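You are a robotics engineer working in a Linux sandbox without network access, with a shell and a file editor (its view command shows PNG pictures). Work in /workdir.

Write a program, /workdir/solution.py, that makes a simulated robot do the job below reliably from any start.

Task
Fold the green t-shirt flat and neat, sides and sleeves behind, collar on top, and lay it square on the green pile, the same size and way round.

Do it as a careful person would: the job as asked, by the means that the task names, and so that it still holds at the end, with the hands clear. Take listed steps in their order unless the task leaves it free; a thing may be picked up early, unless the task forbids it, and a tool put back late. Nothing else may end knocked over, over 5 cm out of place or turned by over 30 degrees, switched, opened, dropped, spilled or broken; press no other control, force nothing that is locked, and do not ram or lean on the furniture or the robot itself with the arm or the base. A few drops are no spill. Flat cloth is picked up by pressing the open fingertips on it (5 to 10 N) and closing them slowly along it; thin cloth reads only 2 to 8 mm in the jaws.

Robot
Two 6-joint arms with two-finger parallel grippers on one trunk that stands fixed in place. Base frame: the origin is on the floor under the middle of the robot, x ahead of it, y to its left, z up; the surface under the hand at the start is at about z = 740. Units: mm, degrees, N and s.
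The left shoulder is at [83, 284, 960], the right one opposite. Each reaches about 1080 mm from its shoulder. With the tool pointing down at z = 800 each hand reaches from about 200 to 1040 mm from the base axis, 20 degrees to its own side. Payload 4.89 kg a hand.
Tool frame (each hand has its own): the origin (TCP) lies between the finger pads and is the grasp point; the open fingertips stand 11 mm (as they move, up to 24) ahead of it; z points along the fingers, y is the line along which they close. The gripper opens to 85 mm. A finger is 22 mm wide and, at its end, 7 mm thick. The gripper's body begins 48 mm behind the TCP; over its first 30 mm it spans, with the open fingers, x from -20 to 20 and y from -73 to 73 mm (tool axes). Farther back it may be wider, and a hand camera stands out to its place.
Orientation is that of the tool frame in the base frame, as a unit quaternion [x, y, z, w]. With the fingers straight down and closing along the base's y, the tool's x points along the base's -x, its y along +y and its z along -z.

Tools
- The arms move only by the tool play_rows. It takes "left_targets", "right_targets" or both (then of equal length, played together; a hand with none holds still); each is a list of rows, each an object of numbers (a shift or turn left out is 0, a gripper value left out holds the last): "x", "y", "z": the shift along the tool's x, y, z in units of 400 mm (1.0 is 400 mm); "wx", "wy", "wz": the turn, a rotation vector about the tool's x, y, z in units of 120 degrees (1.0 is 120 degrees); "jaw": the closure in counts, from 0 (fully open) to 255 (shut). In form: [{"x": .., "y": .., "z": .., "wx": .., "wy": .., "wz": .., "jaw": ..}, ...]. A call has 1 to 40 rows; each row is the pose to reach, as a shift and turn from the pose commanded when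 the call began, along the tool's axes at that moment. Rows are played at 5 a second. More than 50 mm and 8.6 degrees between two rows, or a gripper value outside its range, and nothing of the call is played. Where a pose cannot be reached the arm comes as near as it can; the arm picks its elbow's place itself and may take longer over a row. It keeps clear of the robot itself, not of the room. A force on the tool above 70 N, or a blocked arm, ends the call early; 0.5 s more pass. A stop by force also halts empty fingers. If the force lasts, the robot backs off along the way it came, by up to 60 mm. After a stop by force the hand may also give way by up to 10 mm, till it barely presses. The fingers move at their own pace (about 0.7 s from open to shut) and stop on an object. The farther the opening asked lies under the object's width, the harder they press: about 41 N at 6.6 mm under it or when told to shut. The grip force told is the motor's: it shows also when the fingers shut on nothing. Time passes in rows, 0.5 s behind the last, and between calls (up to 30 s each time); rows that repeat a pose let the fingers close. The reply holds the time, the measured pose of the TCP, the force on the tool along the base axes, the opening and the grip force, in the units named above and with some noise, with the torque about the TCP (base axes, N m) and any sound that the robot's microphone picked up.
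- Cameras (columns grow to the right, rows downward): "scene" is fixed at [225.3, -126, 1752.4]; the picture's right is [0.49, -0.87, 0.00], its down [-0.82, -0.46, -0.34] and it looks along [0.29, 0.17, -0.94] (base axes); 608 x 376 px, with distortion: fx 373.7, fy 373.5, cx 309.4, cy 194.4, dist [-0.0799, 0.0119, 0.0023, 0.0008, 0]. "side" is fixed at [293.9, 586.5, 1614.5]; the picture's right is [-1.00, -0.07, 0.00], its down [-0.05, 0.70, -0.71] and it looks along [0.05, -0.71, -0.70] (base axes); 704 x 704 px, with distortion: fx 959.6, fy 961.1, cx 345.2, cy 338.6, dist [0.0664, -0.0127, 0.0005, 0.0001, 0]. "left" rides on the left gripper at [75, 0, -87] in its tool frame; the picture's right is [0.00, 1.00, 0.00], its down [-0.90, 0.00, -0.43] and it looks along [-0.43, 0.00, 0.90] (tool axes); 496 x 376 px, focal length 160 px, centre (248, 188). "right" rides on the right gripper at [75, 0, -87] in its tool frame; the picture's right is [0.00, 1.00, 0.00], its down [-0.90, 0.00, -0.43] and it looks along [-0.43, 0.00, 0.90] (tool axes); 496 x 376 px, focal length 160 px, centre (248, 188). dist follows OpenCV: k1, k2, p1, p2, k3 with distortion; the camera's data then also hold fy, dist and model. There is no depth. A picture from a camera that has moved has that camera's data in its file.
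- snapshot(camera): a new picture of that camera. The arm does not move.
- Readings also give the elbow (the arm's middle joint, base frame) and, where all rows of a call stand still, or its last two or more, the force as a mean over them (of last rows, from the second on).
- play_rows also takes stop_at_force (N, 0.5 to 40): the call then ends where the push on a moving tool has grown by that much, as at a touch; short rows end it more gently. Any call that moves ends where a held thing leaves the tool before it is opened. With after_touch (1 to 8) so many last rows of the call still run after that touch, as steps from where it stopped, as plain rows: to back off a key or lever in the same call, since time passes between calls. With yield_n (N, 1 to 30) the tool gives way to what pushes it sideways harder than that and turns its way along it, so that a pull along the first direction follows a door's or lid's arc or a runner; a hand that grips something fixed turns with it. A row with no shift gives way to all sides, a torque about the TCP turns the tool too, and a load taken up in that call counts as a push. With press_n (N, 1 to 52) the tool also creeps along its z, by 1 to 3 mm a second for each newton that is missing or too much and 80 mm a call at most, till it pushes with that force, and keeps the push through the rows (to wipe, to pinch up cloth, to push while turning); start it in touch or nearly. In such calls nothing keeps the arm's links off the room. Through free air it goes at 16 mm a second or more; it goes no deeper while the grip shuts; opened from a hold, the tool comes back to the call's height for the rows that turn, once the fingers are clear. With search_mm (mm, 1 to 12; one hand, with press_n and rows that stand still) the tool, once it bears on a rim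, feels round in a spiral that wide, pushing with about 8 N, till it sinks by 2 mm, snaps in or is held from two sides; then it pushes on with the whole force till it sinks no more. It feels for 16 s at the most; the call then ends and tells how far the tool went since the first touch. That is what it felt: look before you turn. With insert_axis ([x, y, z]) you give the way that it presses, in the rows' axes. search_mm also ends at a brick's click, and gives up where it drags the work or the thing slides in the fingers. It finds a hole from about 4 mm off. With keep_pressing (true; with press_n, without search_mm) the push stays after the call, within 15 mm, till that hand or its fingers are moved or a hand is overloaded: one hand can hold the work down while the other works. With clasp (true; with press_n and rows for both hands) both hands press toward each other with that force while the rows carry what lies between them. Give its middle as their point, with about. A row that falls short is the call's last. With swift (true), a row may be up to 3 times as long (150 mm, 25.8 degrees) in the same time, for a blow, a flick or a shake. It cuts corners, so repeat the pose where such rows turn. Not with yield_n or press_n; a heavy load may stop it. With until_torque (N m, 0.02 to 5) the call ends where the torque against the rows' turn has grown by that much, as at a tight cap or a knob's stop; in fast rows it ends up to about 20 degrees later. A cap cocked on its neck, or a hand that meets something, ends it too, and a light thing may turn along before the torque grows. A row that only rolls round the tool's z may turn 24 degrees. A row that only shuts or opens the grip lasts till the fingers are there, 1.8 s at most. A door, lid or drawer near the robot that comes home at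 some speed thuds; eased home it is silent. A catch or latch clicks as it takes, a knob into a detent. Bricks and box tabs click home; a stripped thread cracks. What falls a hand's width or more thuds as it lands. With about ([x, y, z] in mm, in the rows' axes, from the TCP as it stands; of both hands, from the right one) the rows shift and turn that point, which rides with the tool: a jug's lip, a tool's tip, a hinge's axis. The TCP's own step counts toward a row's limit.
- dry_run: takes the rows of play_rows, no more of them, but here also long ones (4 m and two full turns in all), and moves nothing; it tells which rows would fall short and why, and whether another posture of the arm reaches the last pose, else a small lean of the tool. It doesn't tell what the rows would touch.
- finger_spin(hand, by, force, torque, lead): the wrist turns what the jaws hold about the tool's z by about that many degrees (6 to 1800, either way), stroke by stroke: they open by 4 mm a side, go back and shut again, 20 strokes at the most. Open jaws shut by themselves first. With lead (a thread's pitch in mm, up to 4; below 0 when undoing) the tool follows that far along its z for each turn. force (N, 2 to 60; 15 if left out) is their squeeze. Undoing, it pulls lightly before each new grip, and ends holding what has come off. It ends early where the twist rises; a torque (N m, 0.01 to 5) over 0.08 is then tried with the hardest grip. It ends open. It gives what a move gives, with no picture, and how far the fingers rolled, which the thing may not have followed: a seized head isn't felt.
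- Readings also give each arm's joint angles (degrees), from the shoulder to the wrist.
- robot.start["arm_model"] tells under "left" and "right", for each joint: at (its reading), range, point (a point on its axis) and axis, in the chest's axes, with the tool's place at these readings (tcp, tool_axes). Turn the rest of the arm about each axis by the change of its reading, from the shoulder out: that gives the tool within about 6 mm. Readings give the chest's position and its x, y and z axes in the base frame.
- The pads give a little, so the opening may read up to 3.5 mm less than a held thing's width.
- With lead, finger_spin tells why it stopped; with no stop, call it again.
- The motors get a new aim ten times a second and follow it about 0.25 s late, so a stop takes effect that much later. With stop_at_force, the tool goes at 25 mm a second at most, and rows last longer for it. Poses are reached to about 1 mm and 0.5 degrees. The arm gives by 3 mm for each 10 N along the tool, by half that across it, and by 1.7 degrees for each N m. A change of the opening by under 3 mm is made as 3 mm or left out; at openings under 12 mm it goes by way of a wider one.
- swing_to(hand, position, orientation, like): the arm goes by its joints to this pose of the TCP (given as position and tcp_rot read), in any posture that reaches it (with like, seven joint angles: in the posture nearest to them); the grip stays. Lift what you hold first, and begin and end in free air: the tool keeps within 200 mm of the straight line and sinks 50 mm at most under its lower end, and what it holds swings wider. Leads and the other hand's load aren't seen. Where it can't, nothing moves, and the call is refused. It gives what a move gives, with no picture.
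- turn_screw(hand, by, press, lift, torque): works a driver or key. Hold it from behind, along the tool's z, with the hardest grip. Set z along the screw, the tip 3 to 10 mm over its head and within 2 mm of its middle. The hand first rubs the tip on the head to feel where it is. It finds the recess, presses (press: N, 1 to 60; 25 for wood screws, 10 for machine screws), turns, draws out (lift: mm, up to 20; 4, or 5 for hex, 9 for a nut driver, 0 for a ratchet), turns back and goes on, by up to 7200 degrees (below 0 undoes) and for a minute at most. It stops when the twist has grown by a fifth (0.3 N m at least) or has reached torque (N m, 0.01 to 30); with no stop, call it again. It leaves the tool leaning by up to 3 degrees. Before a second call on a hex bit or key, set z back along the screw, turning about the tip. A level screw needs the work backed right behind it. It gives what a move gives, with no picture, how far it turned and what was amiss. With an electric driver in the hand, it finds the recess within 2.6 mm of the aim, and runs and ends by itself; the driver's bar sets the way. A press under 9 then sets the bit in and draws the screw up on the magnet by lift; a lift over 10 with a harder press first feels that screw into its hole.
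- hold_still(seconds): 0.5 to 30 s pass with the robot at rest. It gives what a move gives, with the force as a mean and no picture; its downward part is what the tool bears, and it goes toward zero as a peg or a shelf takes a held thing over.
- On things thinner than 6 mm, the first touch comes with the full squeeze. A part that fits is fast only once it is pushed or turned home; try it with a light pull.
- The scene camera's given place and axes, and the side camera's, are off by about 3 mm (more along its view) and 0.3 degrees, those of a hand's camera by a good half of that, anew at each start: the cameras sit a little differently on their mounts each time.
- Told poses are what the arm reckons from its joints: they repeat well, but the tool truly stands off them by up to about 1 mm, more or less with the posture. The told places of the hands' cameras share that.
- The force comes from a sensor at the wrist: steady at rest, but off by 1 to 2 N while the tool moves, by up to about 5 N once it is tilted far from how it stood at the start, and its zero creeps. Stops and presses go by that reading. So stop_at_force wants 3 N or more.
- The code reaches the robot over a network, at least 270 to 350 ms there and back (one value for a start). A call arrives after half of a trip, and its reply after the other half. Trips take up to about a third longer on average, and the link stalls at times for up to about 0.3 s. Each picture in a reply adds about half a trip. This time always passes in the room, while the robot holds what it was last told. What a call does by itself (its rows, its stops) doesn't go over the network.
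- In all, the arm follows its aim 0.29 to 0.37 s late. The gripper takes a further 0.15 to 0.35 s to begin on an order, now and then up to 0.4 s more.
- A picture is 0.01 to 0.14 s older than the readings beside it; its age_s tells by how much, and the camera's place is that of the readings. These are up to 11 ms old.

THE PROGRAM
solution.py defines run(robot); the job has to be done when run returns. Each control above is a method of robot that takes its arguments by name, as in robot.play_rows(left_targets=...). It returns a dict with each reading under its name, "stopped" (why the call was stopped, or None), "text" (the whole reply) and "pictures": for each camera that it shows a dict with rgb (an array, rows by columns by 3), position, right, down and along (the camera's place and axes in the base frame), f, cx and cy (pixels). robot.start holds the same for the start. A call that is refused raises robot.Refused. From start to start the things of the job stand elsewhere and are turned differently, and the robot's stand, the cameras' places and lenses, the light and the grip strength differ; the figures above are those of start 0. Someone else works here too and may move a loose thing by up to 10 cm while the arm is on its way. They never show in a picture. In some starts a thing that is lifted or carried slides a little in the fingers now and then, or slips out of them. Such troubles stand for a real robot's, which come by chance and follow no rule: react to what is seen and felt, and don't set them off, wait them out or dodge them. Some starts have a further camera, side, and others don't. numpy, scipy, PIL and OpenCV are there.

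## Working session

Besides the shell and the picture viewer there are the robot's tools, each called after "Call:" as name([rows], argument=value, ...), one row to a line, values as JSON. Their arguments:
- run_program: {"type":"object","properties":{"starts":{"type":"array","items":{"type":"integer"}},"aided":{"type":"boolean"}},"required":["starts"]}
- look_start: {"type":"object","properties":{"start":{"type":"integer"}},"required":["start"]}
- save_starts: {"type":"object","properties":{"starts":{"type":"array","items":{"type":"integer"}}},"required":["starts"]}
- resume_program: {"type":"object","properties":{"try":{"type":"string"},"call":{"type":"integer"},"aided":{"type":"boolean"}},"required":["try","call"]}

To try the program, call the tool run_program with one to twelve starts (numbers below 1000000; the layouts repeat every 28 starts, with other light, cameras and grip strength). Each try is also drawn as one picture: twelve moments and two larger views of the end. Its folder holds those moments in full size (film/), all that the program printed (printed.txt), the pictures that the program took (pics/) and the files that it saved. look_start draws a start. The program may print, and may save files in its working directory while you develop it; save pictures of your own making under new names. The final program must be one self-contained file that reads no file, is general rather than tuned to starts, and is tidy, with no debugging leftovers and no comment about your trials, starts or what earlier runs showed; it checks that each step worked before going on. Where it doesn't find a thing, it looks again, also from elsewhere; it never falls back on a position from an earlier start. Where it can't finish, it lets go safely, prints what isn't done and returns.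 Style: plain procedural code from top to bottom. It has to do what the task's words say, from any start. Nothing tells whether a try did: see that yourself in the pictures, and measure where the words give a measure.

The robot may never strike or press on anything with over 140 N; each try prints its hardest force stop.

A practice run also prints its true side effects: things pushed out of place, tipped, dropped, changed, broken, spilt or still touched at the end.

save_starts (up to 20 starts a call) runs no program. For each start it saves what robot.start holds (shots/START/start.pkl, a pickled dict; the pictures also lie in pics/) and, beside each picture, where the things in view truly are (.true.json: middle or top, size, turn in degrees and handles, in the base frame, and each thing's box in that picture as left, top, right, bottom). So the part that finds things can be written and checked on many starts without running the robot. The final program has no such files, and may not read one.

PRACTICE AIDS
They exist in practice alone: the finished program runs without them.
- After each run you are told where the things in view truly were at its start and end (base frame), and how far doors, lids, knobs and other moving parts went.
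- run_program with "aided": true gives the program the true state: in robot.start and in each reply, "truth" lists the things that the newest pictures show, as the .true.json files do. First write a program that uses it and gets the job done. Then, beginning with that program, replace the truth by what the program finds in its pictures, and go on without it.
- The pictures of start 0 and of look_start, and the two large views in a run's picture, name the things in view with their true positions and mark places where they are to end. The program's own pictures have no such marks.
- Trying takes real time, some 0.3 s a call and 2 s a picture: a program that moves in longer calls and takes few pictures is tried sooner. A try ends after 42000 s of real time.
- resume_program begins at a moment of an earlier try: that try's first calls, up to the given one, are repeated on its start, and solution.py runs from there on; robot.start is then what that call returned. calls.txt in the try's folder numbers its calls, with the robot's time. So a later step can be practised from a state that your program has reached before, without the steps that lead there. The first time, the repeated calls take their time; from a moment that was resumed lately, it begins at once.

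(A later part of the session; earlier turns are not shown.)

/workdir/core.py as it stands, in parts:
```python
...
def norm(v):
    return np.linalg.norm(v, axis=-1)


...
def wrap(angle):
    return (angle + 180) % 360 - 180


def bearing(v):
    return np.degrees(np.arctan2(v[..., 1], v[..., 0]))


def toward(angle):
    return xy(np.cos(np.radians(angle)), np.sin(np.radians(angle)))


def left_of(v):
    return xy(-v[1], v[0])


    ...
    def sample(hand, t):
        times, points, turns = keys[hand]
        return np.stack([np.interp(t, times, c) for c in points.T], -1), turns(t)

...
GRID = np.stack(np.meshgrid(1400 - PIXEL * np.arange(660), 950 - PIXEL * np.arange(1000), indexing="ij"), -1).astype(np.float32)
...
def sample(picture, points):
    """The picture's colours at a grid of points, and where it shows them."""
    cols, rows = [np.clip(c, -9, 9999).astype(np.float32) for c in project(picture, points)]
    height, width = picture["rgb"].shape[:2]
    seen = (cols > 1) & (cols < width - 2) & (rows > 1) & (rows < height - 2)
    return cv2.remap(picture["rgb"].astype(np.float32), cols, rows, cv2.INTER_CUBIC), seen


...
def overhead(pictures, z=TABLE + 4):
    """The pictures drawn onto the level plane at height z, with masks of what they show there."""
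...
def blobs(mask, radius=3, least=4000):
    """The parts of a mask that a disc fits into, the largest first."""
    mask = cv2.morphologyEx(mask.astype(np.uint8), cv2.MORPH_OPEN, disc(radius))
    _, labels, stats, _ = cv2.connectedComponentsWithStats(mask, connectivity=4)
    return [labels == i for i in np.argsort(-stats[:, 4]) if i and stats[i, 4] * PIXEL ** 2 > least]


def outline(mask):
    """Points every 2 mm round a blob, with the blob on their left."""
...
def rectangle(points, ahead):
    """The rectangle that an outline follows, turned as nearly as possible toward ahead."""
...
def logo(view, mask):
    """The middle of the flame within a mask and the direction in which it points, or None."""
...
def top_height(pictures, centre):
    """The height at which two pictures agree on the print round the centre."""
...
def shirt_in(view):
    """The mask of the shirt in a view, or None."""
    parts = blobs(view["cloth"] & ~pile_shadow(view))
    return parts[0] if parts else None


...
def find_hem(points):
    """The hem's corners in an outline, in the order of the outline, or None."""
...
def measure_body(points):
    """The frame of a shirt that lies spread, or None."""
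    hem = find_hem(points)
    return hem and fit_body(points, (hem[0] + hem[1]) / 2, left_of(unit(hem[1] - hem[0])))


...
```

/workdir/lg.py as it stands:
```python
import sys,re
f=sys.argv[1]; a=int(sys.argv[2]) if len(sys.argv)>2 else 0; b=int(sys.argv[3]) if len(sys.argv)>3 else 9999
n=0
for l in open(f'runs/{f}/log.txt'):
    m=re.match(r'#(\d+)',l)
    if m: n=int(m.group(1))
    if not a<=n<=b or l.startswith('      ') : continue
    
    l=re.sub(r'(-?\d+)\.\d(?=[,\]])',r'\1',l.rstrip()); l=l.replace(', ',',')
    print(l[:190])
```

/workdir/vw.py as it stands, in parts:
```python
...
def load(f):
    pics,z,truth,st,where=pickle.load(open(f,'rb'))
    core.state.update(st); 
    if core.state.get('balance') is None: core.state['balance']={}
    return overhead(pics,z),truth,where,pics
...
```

```bash
cd /workdir; python3 lg.py 011_start24 | cut -c1-170
```

```text
VAR {'rounds': 4,'skews': (0,12,24,36),'end': -1,'waist': 80,'short': 2,'shoulder': 0,'bite': 8}
[{'name': 'folded green t-shirt','centre': [540,-440,771],'size': [215,244,21],'yaw': -73,'tilt': 0,'foot_top_z': [761,781]}]
#1 [8s] find_table/scan/travel t=3.0 l [559,351,1270] F[-0,-0,-0] o85.2 r [559,-351,1270] F[-0,0,0] o85.2 gap 415
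    view v01 after call 3 find_table/table_extent truth [[494,10,746],[514,60,742],[560,9,741],[525,185,747]] neck [580,84,742] open 0.2 top 820.0
#4 [23s] find_table/scan/travel t=7.7 l [732,345,1266] F[-0,-0,-0] o85.2 r [685,-234,1271] F[-0,-0,-0] o85.2 gap 415
    view v02 after call 6 find_table/table_extent truth [[494,10,746],[514,60,742],[560,9,741],[525,185,747]] neck [580,84,742] open 0.2 top 820.0
    view v03 after call 6 find_table truth [[494,10,746],[514,60,742],[560,9,741],[525,185,747]] neck [580,84,742] open 0.2 top 820.0
#7 [40s] measure_pile/look_at_pile/travel t=12.6 l [470,469,1080] F[-0,0,0] o85.2 r [609,-272,1040] F[0,-0,0] o85.2 gap 388
#9 [48s] measure_pile/look_at_pile/travel t=15.4 l [469,469,1080] F[-0,-0,0] o85.2 r [609,-441,1040] F[0,-0,1] o85.2 gap 417
    view v04 after call 10 measure_pile truth [[494,10,746],[514,60,742],[560,9,741],[525,185,747]] neck [580,84,742] open 0.2 top 820.0
    view v05 after call 10 measure_pile truth [[494,10,746],[514,60,742],[560,9,741],[525,185,747]] neck [580,84,742] open 0.2 top 820.0
{'near': 342,'far': 1058,'left': 596,'right': -800.0} {'centre': array([ 540.28,-444.87]),'ahead': array([0.96,0.28]),'length': 233.01503073825313,'width': 210.9154483085
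#11 [59s] find_shirt/survey/travel t=19.8 l [541,305,1074] F[0,-0,0] o85.2 r [541,-215,1074] F[-0,-0,0] o85.2 gap 324
    view v06 after call 13 find_shirt/survey truth [[494,10,746],[514,60,742],[560,9,741],[525,185,747]] neck [580,84,742] open 0.2 top 820.0
    plan room 19
#14 [73s] draw_out/travel t=24.7 l [541,305,1074] F[0,-0,0] o85.2 r [469,-470,1079] F[-0,0,-0] o85.2 gap 380
#15 [81s] draw_out/pinch/travel t=27.9 l [518,171,821] F[-0,-0,0] o45.2 r [469,-469,1079] F[0,0,-0] o85.2 gap 367
#16 [128s] draw_out/pinch t=29.8 l [520,170,768] F[-0,0,4] o45.6 r [469,-469,1080] F[0,0,-0] o85.2 gap 372
#17 [230s] draw_out/pinch t=32.0 l [520,170,766] F[-1,0,8] o2.4 r [469,-469,1080] F[0,0,-0] o85.2 gap 372
#18 [356s] draw_out/carry t=36.0 l [529,-129,1425] F[-0,-0,-1] o2.4 r [469,-469,1079] F[0,0,0] o85.2 gap 275
#19 [464s] draw_out/carry t=39.9 l [541,259,1063] F[-1,-0,-0] o2.4 r [469,-469,1079] F[-0,-0,0] o85.2 gap 381
#20 [558s] draw_out/travel t=43.0 l [541,259,1063] F[-0,-0,-0] o2.4 r [541,-101,1009] F[-0,-0,0] o85.2 gap 194
    view v07 after call 21 draw_out truth [[546,183,749],[499,22,741],[590,24,741],[546,260,1041]] neck [522,255,777] open 0.24 top 1052.0
    plan room 36
#22 [707s] draw_out/lay_by_tips/hang_and_lay/pinch/travel t=47.9 l [541,259,1063] F[-0,-0,-0] o2.4 r [577,-9,822] F[-0,-0,0] o45.2 gap 163
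#23 [797s] draw_out/lay_by_tips/hang_and_lay/pinch t=49.7 l [541,259,1063] F[-0,-0,-0] o2.4 r [577,-7,769] F[-0,-0,6] o45.6 gap 176
#24 [932s] draw_out/lay_by_tips/hang_and_lay/pinch t=51.6 l [541,259,1063] F[-1,-0,-0] o2.4 r [577,-7,771] F[-1,-1,8] o3.6 gap 175
#25 [1108s] draw_out/lay_by_tips/hang_and_lay/carry t=54.8 l [430,300,1213] F[-0,-2,-0] o2.4 r [428,-141,1213] F[-0,1,-0] o3.6 gap 304
#26 [1191s] draw_out/lay_by_tips/hang_and_lay t=56.7 l [430,312,1213] F[-0,-3,-0] o2.4 r [429,-151,1213] F[0,3,-0] o3.6 gap 326
    ! ["stopped in row 4 (right hand): the force on the tool changed by as much as was asked; the commanded pose now lies on the row's line,as far along as the tool got"]
#27 [1393s] draw_out/lay_by_tips/hang_and_lay/carry t=61.6 l [829,305,785] F[-1,-1,-0] o2.4 r [830,-146,787] F[-0,1,0] o3.6 gap 314
#28 [1475s] draw_out/lay_by_tips/hang_and_lay/let_go t=63.7 l [829,305,786] F[-1,-0,-0] o32.4 r [830,-146,787] F[-0,-0,0] o32.4 gap 314
#29 [1530s] find_shirt/survey/travel t=66.9 l [642,319,1073] F[-0,-0,-0] o32.4 r [641,-203,1072] F[0,0,-0] o32.4 gap 325
    view v08 after call 31 find_shirt/survey truth [[573,97,742],[625,-196,753],[738,-188,741],[856,287,745]] neck [728,76,742] open 0.56 top 775.0
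    plan room 17
#32 [1553s] lay_by_hem/hang_and_lay/pinch/travel t=74.5 l [575,85,821] F[-0,-0,-0] o45.2 r [626,-187,821] F[0,-0,0] o45.6 gap 133
#34 [1584s] lay_by_hem/hang_and_lay/pinch t=77.1 l [576,85,766] F[-0,-0,-0] o45.2 r [626,-188,766] F[0,0,0] o45.6 gap 133
#35 [1701s] lay_by_hem/hang_and_lay/pinch t=80.0 l [597,88,765] F[-2,-0,6] o3.6 r [646,-185,766] F[-1,-0,7] o2.8 gap 133
#36 [1803s] lay_by_hem/hang_and_lay/carry t=82.4 l [655,99,961] F[-0,-0,-0] o3.6 r [705,-174,963] F[0,0,-0] o2.8 gap 133
#37 [1898s] lay_by_hem/hang_and_lay t=84.9 l [650,126,962] F[0,-3,-1] o3.6 r [710,-200,963] F[-0,2,-0] o2.8 gap 187
    ! ["stopped in row 5 (right hand): the force on the tool changed by as much as was asked; the commanded pose now lies on the row's line,as far along as the tool got"]
#38 [2163s] lay_by_hem/hang_and_lay/carry t=90.8 l [799,395,1250] F[-2,-1,-0] o3.2 r [484,376,1248] F[1,0,-1] o2.8 gap 33
#39 [2434s] lay_by_hem/hang_and_lay/carry t=96.7 l [796,-163,778] F[-1,-0,-0] o3.2 r [482,-166,776] F[0,0,1] o2.8 gap 100
#40 [2532s] lay_by_hem/hang_and_lay/let_go t=98.5 l [796,-163,778] F[-0,-1,-0] o32.4 r [482,-166,776] F[-0,0,0] o32.8 gap 100
#41 [2608s] find_shirt/survey/travel t=101.8 l [641,319,1073] F[-0,-0,-0] o32.4 r [641,-203,1073] F[-0,0,-0] o32.8 gap 324
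    view v09 after call 43 find_shirt/survey truth [[806,-205,762],[483,-196,748],[417,185,741],[822,195,757]] neck [678,265,742] open 0.93 top 765.0
{'origin': array([ 631.77,-207.04]),'ahead': array([0.11,0.99]),'length': 483.4648376060134,'width': 346.14995434292456}
    plan room 60
#44 [2629s] fold_side/fold/pinch/travel t=108.4 l [882,173,821] F[-0,-0,-0] o45.2 r [817,-200,821] F[0,0,0] o45.6 gap 234
#46 [2663s] fold_side/fold/pinch t=111.1 l [882,173,766] F[-0,-1,0] o45.2 r [815,-200,766] F[0,0,0] o45.6 gap 234
#47 [2787s] fold_side/fold/pinch t=113.9 l [861,177,767] F[1,-1,6] o1.6 r [795,-197,766] F[1,-1,7] o2.8 gap 236
#48 [2945s] fold_side/fold/carry t=116.9 l [698,204,778] F[0,-0,0] o1.2 r [637,-170,778] F[0,0,0] o2.8 gap 234
#49 [3011s] fold_side/fold/let_go t=118.5 l [698,204,777] F[-0,-0,-0] o32.4 r [637,-170,778] F[0,-0,0] o32.0 gap 234
#50 [3054s] survey/travel t=123.1 l [657,259,1008] F[-0,-0,-1] o32.4 r [656,-199,1008] F[-0,0,-0] o32.0 gap 260
    view v10 after call 52 survey truth [[626,-182,753],[487,-197,748],[417,183,741],[715,213,748]] neck [682,261,742] open 0.74 top 764.0
refit {'origin': array([ 637.47,-207.02]),'ahead': array([0.1 ,0.99]),'length': 479.3741209757681,'width': 261.5993782406465}
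    plan room 60
#53 [3073s] fold_side/fold/pinch/travel t=129.8 l [418,170,820] F[-0,-0,-0] o45.2 r [477,-184,820] F[-0,0,0] o46.0 gap 272
#55 [3098s] fold_side/fold/pinch t=132.5 l [417,170,766] F[-0,-0,-0] o45.2 r [478,-183,766] F[0,-0,0] o46.0 gap 272
#56 [3204s] fold_side/fold/pinch t=135.3 l [438,169,765] F[-3,-0,9] o2.4 r [499,-183,766] F[-1,0,5] o2.8 gap 271
#57 [3350s] fold_side/fold/carry t=139.1 l [709,157,781] F[-0,-0,0] o2.4 r [617,-189,779] F[0,0,0] o2.8 gap 270
#58 [3420s] fold_side/fold/let_go t=140.7 l [709,157,780] F[-0,-0,-0] o32.4 r [617,-189,779] F[0,0,0] o32.8 gap 270
#59 [3487s] survey/travel t=144.1 l [729,138,1008] F[-0,-0,-0] o32.4 r [729,-80,1008] F[0,-0,0] o32.8 gap 80
    view v11 after call 61 survey truth [[631,-184,755],[622,-201,753],[712,154,772],[714,212,749]] neck [681,260,742] open 0.49 top 778.0
refit {'origin': array([ 636.27,-209.05]),'ahead': array([0,1. ]),'length': 478.7049701349093,'width': 178.37450209373435}
    plan room 20
#62 [3509s] fold_hem/fold/pinch/travel t=151.6 l [698,-209,821] F[-0,-0,-0] o45.2 r [564,-210,823] F[0,0,0] o45.6 gap 33
#64 [3535s] fold_hem/fold/pinch t=154.2 l [698,-209,765] F[-1,-0,0] o45.6 r [564,-209,768] F[0,0,0] o45.6 gap 32
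#65 [3636s] fold_hem/fold/pinch t=157.0 l [700,-190,767] F[-1,-2,6] o3.2 r [566,-188,768] F[0,-1,6] o2.0 gap 30
#66 [3835s] fold_hem/fold/carry t=162.1 l [742,232,791] F[-1,-1,-0] o3.2 r [616,244,795] F[0,0,0] o1.6 gap 29
#67 [3901s] fold_hem/fold/let_go t=163.9 l [742,231,791] F[-0,-1,-0] o32.0 r [616,244,794] F[0,0,0] o31.6 gap 29
#68 [3950s] survey/travel t=168.4 l [741,238,994] F[-0,-0,-1] o32.0 r [740,20,994] F[0,0,-0] o31.6 gap 80
    view v12 after call 70 survey truth [[659,255,750],[666,276,746],[714,149,762],[714,204,747]] neck [682,252,742] open 0.26 top 778.0
packet {'centre': array([679.46,152.19]),'ahead': array([0.11,0.99]),'length': 235.68321734897523,'width': 203.55503392800185}
    plan room 18
#71 [3970s] put_on_pile/pinch/travel t=176.1 l [750,36,823] F[-0,-0,-0] o50.0 r [580,43,824] F[0,0,-0] o49.6 gap 36
#73 [4000s] put_on_pile/pinch t=178.8 l [750,36,769] F[-0,-1,2] o50.0 r [579,42,770] F[0,0,1] o50.0 gap 36
#74 [4174s] put_on_pile/pinch t=181.6 l [750,58,771] F[-1,-4,9] o4.4 r [583,66,770] F[-0,-2,9] o5.2 gap 34
#75 [4467s] put_on_pile/carry t=188.1 l [628,-320,1059] F[-0,-1,-0] o3.2 r [680,-481,1058] F[0,1,0] o4.4 gap 99
#77 [4638s] put_on_pile/carry t=192.5 l [412,-390,822] F[1,-0,2] o3.2 r [458,-549,822] F[1,1,2] o4.8 gap 32
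#78 [4697s] put_on_pile/let_go t=194.3 l [411,-390,821] F[-0,-0,-0] o32.4 r [458,-549,822] F[0,1,0] o32.8 gap 32
#79 [4733s] look_at_pile/travel t=198.5 l [469,469,1079] F[-0,-1,-0] o32.4 r [610,-274,1039] F[-0,-0,-0] o32.8 gap 388
#81 [4741s] look_at_pile/travel t=201.2 l [470,469,1079] F[-0,-1,-1] o32.4 r [612,-445,1040] F[0,0,1] o32.8 gap 419
    view v13 after call 82  truth [[600,-343,790],[659,-526,792],[563,-417,794],[594,-405,807]] neck [642,-431,783] open 0.28 top 817.0
```

```bash
cd /workdir; python3 vw.py a 7 340 270 011_start25:5:12 011_start26:5:12 011_start29:5:12 011_start32:5:12 011_start33:5:12 011_start34:5:12 011_start35:5:12
```

```text
(no output)
```

View /workdir/pics/a.png

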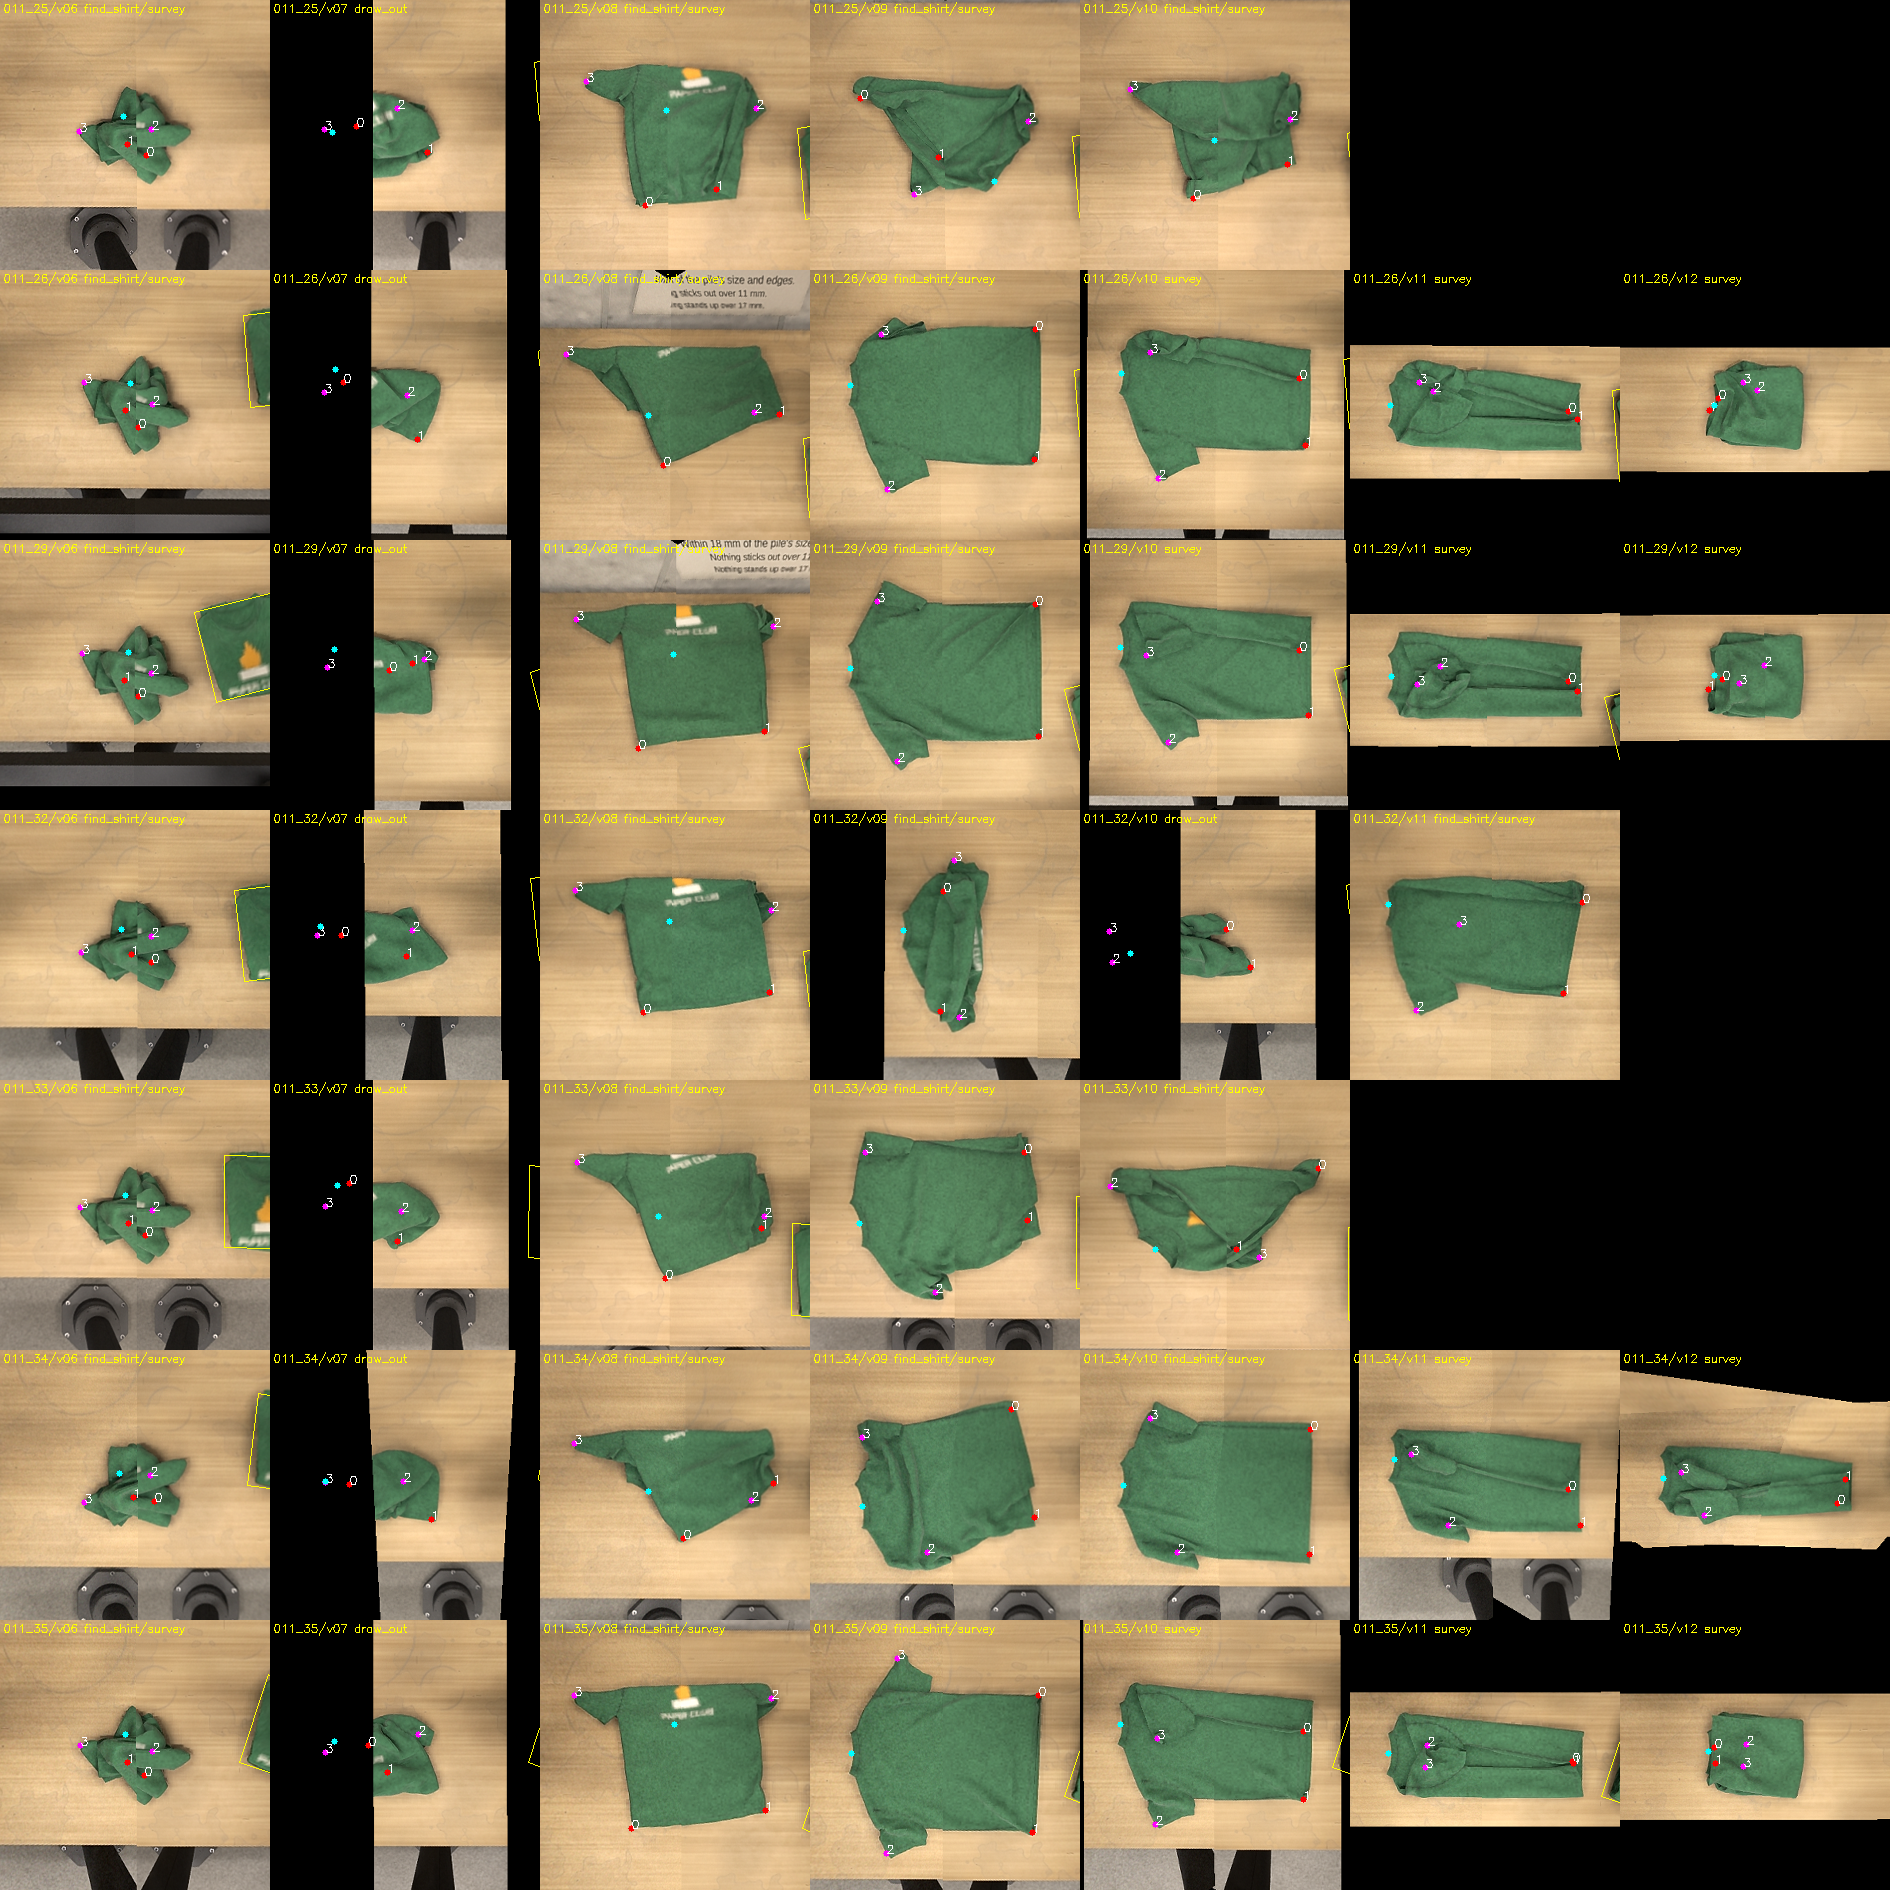

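```bash
cd /workdir; cat > mk.py <<'E'
import glob,pickle,numpy as np
from vw import *
D=[]
for f in sorted(glob.glob('runs/0[01]*_start*/v*.pkl')):
    if f.startswith('runs/010') and not f.endswith('v06.pkl'): continue
    try: rec=pickle.load(open(f,'rb'))
    except Exception as e: continue
    if len(rec)!=5 or 'find_shirt' not in rec[4]: continue
    view,truth,where,pics=load(f)
    t=[x for x in truth or [] if x['name']=='green t-shirt']
    m=shirt_in(view)
    if m is None or not t: continue
    D.append((f,outline(m),np.array(t[0]['own_corners'])[:,:2],t[0]['lies_open']))
pickle.dump(D,open('outl.pkl','wb')); print(len(D))
E
time python3 mk.py
cat > e1.py <<'E'
import pickle,numpy as np,core
from core import *
D=pickle.load(open('outl.pkl','rb'))
for f,p,c,o in D:
    if o<0.3: 
        if find_hem(p): print('HEAP',f)
        continue
    h=find_hem(p); off=[int(norm(p-q).min()) for q in c[:2]]
    e=h and min([int(norm(h[0]-c[a])),int(norm(h[1]-c[1-a]))] for a in (0,1))
    print(f[5:-4],o,'sep',int(norm(c[0]-c[1])),'off',off,'found',e,h and int(norm(h[0]-h[1])),'BODY' if measure_body(p) else '')
E
python3 e1.py
```

```text
156
007_start0/v08 0.53 sep 320 off [3, 7] found [5, 9] 319 
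007_start0/v09 0.83 sep 302 off [4, 18] found [20, 5] 317 BODY
007_start1/v08 0.58 sep 324 off [5, 1] found [10, 2] 313 
007_start1/v09 0.94 sep 321 off [3, 5] found [15, 24] 328 BODY
007_start10/v08 0.49 sep 306 off [3, 1] found None None 
007_start10/v09 0.81 sep 317 off [7, 2] found None None 
007_start10/v10 0.62 sep 308 off [2, 86] found None None 
007_start11/v08 0.68 sep 342 off [5, 4] found [6, 5] 330 
007_start11/v09 0.84 sep 344 off [0, 12] found [13, 10] 356 BODY
007_start2/v08 0.5 sep 289 off [4, 4] found None None 
007_start2/v09 0.86 sep 329 off [0, 3] found [8, 9] 344 
007_start2/v10 0.89 sep 332 off [2, 3] found [9, 5] 343 BODY
007_start3/v08 0.66 sep 323 off [0, 1] found [2, 2] 326 
007_start3/v09 0.87 sep 330 off [6, 13] found [18, 15] 348 BODY
007_start4/v08 0.55 sep 322 off [4, 2] found [4, 3] 321 
007_start4/v09 0.81 sep 337 off [3, 8] found [15, 15] 355 BODY
007_start5/v08 0.67 sep 336 off [5, 2] found [5, 3] 332 
007_start5/v09 0.85 sep 336 off [1, 10] found [18, 10] 352 BODY
007_start6/v08 0.54 sep 277 off [2, 6] found None None 
007_start6/v09 0.65 sep 185 off [26, 17] found [62, 32] 270 
007_start6/v10 0.43 sep 199 off [16, 2] found None None 
007_start7/v08 0.64 sep 313 off [1, 7] found [4, 10] 325 
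007_start7/v09 0.89 sep 330 off [2, 14] found [26, 15] 353 BODY
007_start8/v08 0.7 sep 337 off [6, 2] found [6, 2] 329 
007_start8/v09 0.83 sep 344 off [1, 14] found [20, 9] 358 BODY
007_start9/v08 0.53 sep 301 off [7, 13] found None None 
007_start9/v09 0.83 sep 254 off [25, 2] found [2, 44] 292 BODY
007_start9/v10 0.57 sep 247 off [16, 73] found None None 
008_start12/v08 0.69 sep 306 off [137, 148] found None None 
008_start12/v09 0.69 sep 306 off [136, 135] found None None 
008_start12/v10 0.69 sep 306 off [0, 5] found [4, 18] 327 
008_start12/v11 0.89 sep 314 off [4, 14] found [25, 8] 340 
008_start12/v17 0.54 sep 90 off [39, 0] found None None 
008_start13/v08 0.61 sep 317 off [8, 3] found [12, 8] 313 
008_start13/v09 0.91 sep 312 off [10, 18] found [19, 18] 332 BODY
008_start14/v08 0.51 sep 293 off [4, 8] found [4, 9] 296 
008_start14/v09 0.86 sep 319 off [5, 6] found [15, 5] 330 BODY
008_start15/v08 0.67 sep 297 off [134, 95] found [143, 98] 348 
008_start15/v09 0.67 sep 297 off [2, 5] found [6, 6] 309 
008_start15/v10 0.83 sep 319 off [3, 0] found [10, 9] 335 
008_start15/v11 0.77 sep 318 off [0, 0] found [11, 7] 336 
008_start15/v12 0.83 sep 317 off [1, 7] found [9, 7] 332 
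008_start15/v13 0.87 sep 327 off [3, 11] found [14, 4] 345 
008_start16/v08 0.54 sep 329 off [7, 1] found [7, 3] 326 
008_start16/v09 0.91 sep 349 off [3, 1] found [3, 3] 348 BODY
008_start16/v12 0.68 sep 207 off [1, 1] found None None 
008_start16/v13 0.65 sep 227 off [0, 50] found None None 
008_start17/v08 0.5 sep 280 off [7, 4] found [7, 8] 283 
008_start17/v09 0.84 sep 317 off [0, 3] found [15, 1] 330 BODY
008_start18/v08 0.52 sep 263 off [4, 7] found [7, 13] 283 
008_start18/v09 0.91 sep 318 off [4, 3] found [10, 4] 327 BODY
008_start19/v08 0.66 sep 318 off [1, 2] found [7, 8] 332 
008_start19/v12 0.52 sep 301 off [0, 3] found [13, 9] 324 
008_start19/v15 0.38 sep 251 off [15, 12] found None None 
008_start20/v08 0.51 sep 322 off [0, 3] found None None 
008_start20/v09 0.82 sep 284 off [5, 0] found None None 
008_start20/v10 0.54 sep 301 off [1, 52] found None None 
008_start20/v11 0.59 sep 325 off [1, 3] found [4, 8] 336 
008_start20/v12 0.76 sep 252 off [0, 46] found None None 
008_start21/v08 0.52 sep 274 off [4, 2] found None None 
008_start21/v09 0.55 sep 311 off [2, 116] found None None 
008_start21/v10 0.57 sep 97 off [11, 2] found [9, 449] 372 
008_start21/v13 0.38 sep 87 off [32, 68] found None None 
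008_start22/v08 0.51 sep 262 off [4, 13] found [6, 26] 279 
008_start22/v09 0.89 sep 323 off [4, 1] found [9, 5] 333 BODY
008_start22/v10 0.89 sep 323 off [4, 1] found [9, 5] 333 BODY
008_start23/v08 0.51 sep 322 off [4, 2] found [4, 5] 323 
008_start23/v15 0.58 sep 192 off [1, 36] found None None 
011_start24/v08 0.56 sep 297 off [2, 1] found [6, 7] 306 
011_start24/v09 0.93 sep 323 off [7, 3] found [9, 9] 341 BODY
011_start25/v08 0.59 sep 183 off [2, 24] found None None 
011_start25/v09 0.48 sep 245 off [4, 66] found None None 
011_start25/v10 0.47 sep 250 off [3, 2] found [15, 18] 282 
011_start26/v08 0.52 sep 319 off [6, 3] found [6, 8] 323 
011_start26/v09 0.89 sep 329 off [2, 2] found [3, 2] 332 BODY
011_start27/v08 0.68 sep 335 off [5, 1] found [6, 1] 330 
011_start27/v09 0.94 sep 337 off [5, 9] found [9, 8] 336 BODY
011_start28/v08 0.58 sep 285 off [2, 0] found [13, 12] 296 
011_start28/v09 0.88 sep 325 off [0, 19] found [22, 15] 344 BODY
011_start29/v08 0.68 sep 319 off [6, 2] found [6, 5] 318 
011_start29/v09 0.92 sep 333 off [7, 1] found [3, 7] 337 BODY
011_start30/v08 0.5 sep 300 off [0, 5] found [0, 5] 304 
011_start30/v09 0.91 sep 320 off [6, 8] found [9, 8] 327 BODY
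011_start31/v08 0.5 sep 309 off [0, 2] found None None 
011_start31/v09 0.84 sep 328 off [1, 3] found [7, 7] 339 
011_start31/v10 0.91 sep 333 off [1, 3] found [9, 7] 349 BODY
011_start32/v08 0.65 sep 322 off [0, 5] found [7, 5] 332 
011_start32/v09 0.35 sep 302 off [45, 9] found None None 
011_start32/v11 0.72 sep 232 off [2, 1] found [7, 43] 282 BODY
011_start33/v08 0.53 sep 271 off [5, 22] found None None 
011_start33/v09 0.81 sep 172 off [10, 24] found None None 
011_start33/v10 0.52 sep 291 off [3, 45] found None None 
011_start34/v08 0.47 sep 266 off [4, 1] found None None 
011_start34/v09 0.78 sep 277 off [8, 2] found [19, 19] 315 
011_start34/v10 0.88 sep 317 off [2, 2] found [17, 9] 343 BODY
011_start35/v08 0.71 sep 339 off [6, 3] found [6, 3] 333 
011_start35/v09 0.93 sep 343 off [3, 1] found [1, 3] 346 BODY
real	0m42.758s
user	0m45.608s
sys	0m1.189s
```

```bash
cd /workdir; python3 vw.py a 6 340 300 $(for x in 007_start10/v08 007_start10/v09 007_start10/v10 007_start2/v08 007_start6/v08 007_start6/v09 007_start6/v10 007_start9/v08 007_start9/v09 007_start9/v10 008_start20/v08 008_start20/v09 008_start20/v10 008_start20/v11 008_start20/v12 008_start21/v08 008_start21/v09 008_start21/v10 008_start16/v12 008_start16/v13 008_start15/v10 008_start15/v11 008_start15/v13 008_start23/v15; do echo runs/$x.pkl; done)
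```

```text
(no output)
```

View /workdir/pics/a.png

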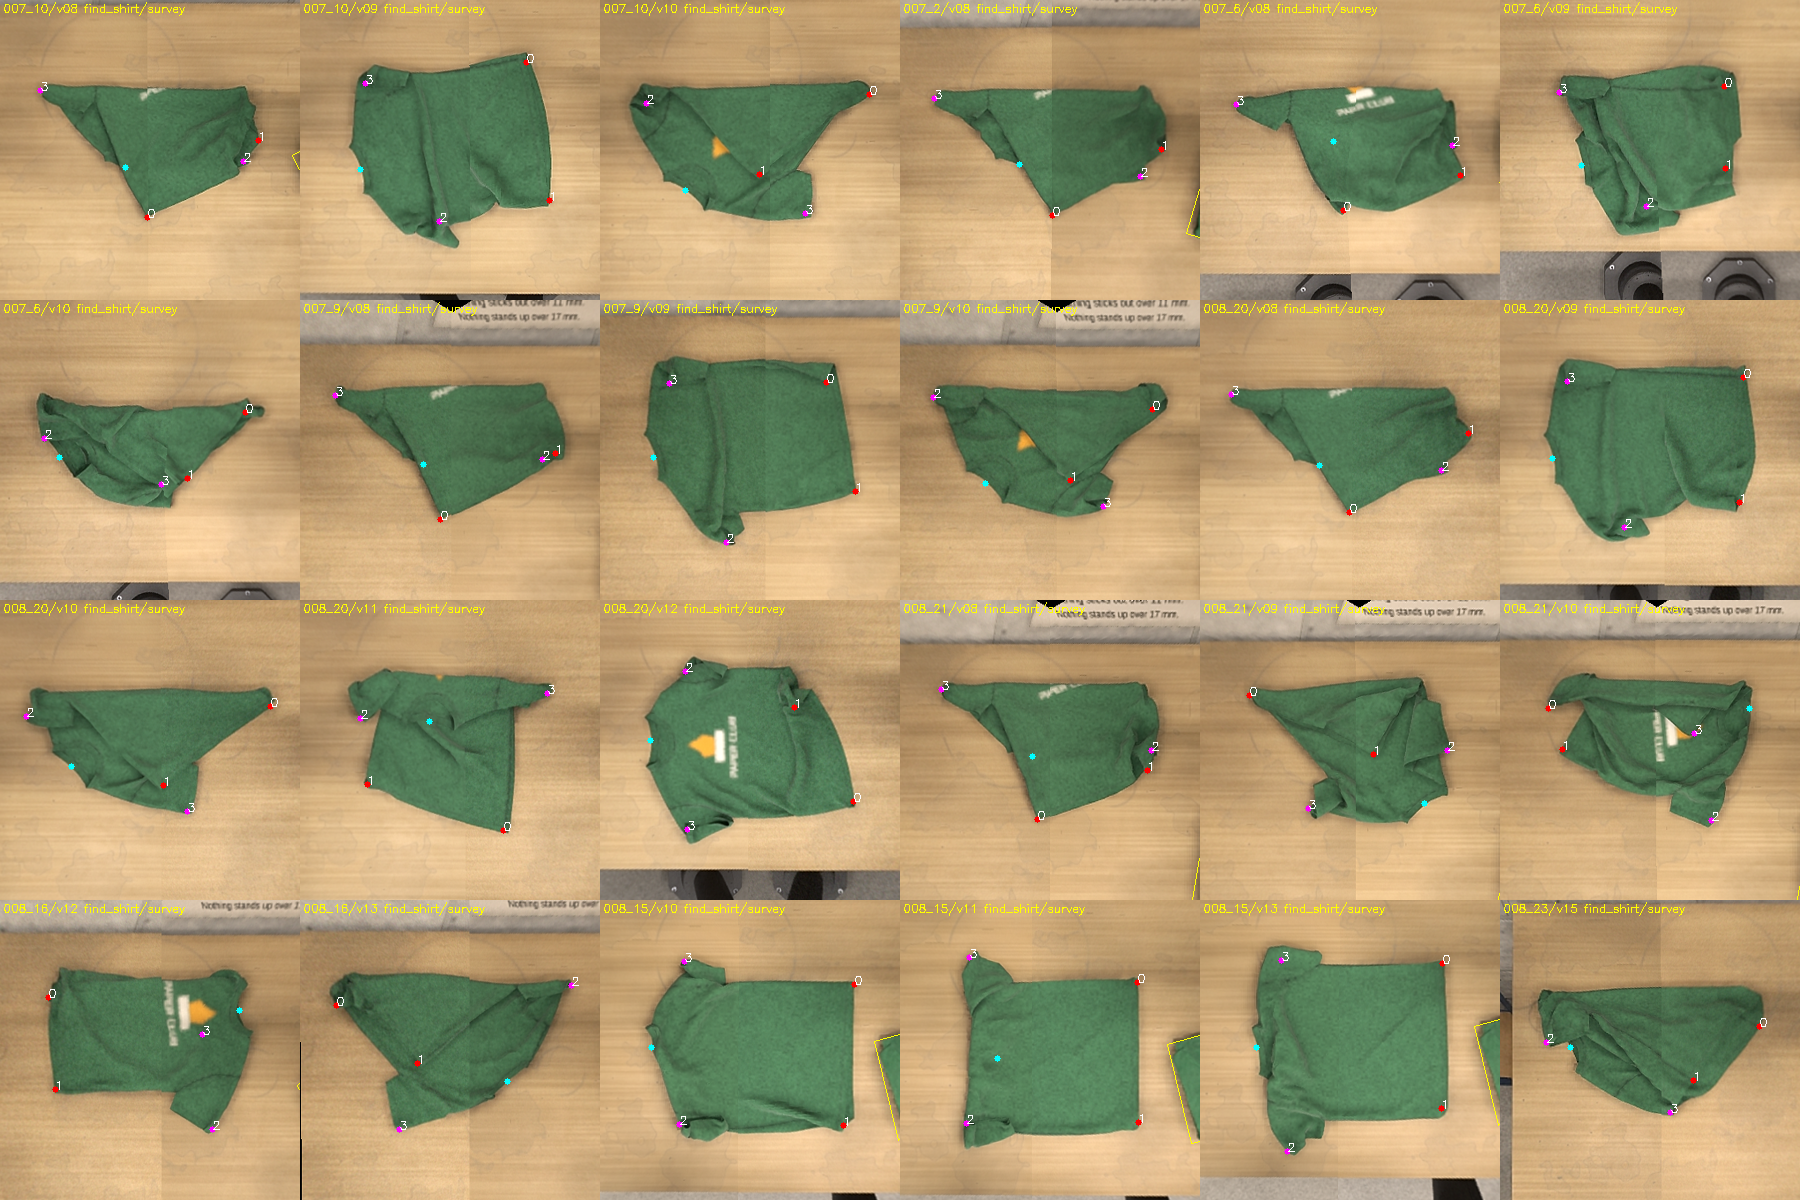

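```bash
cd /workdir; cat > e2.py <<'E'
import glob,pickle,numpy as np
from vw import *
R=[];ims=[]
for f in sorted(glob.glob('runs/0[01][178]_start*/v05.pkl')):
    view,truth,where,pics=load(f)
    if where!='measure_pile': continue
    p=max([x for x in truth if x['name'].startswith('folded')],key=lambda x:x['centre'][2]); c=np.array(p['centre'][:2]); a=toward(p['yaw']+90)
    lo=min([x for x in truth if x['name'].startswith('folded')],key=lambda x:x['centre'][2])
    part=min(blobs(view['cloth'],20,25000),key=lambda q:norm(GRID[q].mean(0)-c)); pts=outline(part); mk=logo(view,part)
    r=rectangle(pts,mk[1]); M=np.array([a,left_of(a)])
    sl=[]
    for d in (left_of(a),-a,-left_of(a)):
        out,al=(pts-c)@d,(pts-c)@left_of(d); s=(out>0)&(abs(al)<.65*abs(al).max()); sl.append(-np.degrees(np.polyfit(al[s],out[s],1)[0]))
    q=(pts-c)@M.T
    (cx,cy),sz,ang=cv2.minAreaRect(pts.astype(np.float32))
    R.append([view['z'],wrap(bearing(r['ahead'])-bearing(a)),*sl,wrap(bearing(mk[1])-bearing(a)),(ang-bearing(a)+45)%90-45,lo['yaw']-p['yaw'],*(M@(r['centre']-c)),r['length'],r['width'],*q.min(0),*q.max(0),*(M@(mk[0]-c))])
    if len(ims)<6:
        g=np.stack(np.meshgrid(np.arange(150,-150,-1.),np.arange(150,-150,-1.),indexing='ij'),-1)@M+c
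        im=sample(pics[0],np.dstack([g,np.full(g.shape[:2],view['z'])]))[0]; im=np.clip(im*1.3,0,255).astype(np.uint8)[...,::-1].copy(); cv2.rectangle(im,(150-107,150-122),(150+107,150+122),(0,255,255)); ims.append(im)
R=np.array(R); np.set_printoptions(precision=1,suppress=True,linewidth=200)
print('z rect sl sb sr logo minrect loweryaw | du dv L W umin vmin umax vmax flame'); print(R.mean(0)); print(R.std(0))
fin=[]
for d in (24,27,28,30,31):
    f=sorted(glob.glob(f'runs/011_start{d}/v*.pkl'))[-1]; view,truth,where,pics=load(f)
    p=max([x for x in truth if x['name'].startswith('folded')],key=lambda x:x['centre'][2]); c=np.array(p['centre'][:2]); a=toward(p['yaw']+90); M=np.array([a,left_of(a)])
    g=np.stack(np.meshgrid(np.arange(150,-150,-1.),np.arange(150,-150,-1.),indexing='ij'),-1)@M+c
    im=sample(pics[1],np.dstack([g,np.full(g.shape[:2],795)]))[0]; im=np.clip(im*1.3,0,255).astype(np.uint8)[...,::-1].copy(); cv2.rectangle(im,(150-107,150-122),(150+107,150+122),(0,255,255)); fin.append(im)
    v=overhead(pics[1:],795); part=min(blobs(v['cloth'],20,25000),key=lambda q:norm(GRID[q].mean(0)-c)); q=(outline(part)-c)@M.T; mk=logo(v,part)
    print(d,q.min(0),q.max(0),M@(mk[0]-c),wrap(bearing(mk[1])-bearing(a)),top_height(pics,mk[0]))
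cv2.imwrite('pics/a.png',np.vstack([np.hstack(ims),np.hstack(fin+[fin[0]*0])]))
E
python3 e2.py
```

```text
z rect sl sb sr logo minrect loweryaw | du dv L W umin vmin umax vmax flame
[ 768.    -1.2    2.8   -3.2   -2.9   -0.    -1.2   -2.5   -2.6   -3.2  230.   208.3 -119.6 -109.1  115.5  102.8  -27.9    3. ]
[4.2 0.3 0.3 0.4 0.4 1.  0.5 0.5 1.8 1.6 2.4 2.1 2.1 1.6 2.3 2.2 1.5 1.6]
24 [-124.7 -131.8] [109.4 109.4] [-23.5 -12.8] -0.6314773559570312 799.0
27 [-132.5 -115.9] [111.5 107.7] [-20.9  -7.4] -5.943077087402344 806.0
28 [-129.5 -131.1] [123.9 116.4] [-21.1  -3.1] -17.371505737304688 804.0
30 [-129.6 -113.9] [107.5 109.2] [-39.4   0.5] -0.9674396514892578 801.0
31 [-141.  -120.5] [105.9 118. ] [-39.6   2.6] -3.380862236022949 808.0
```

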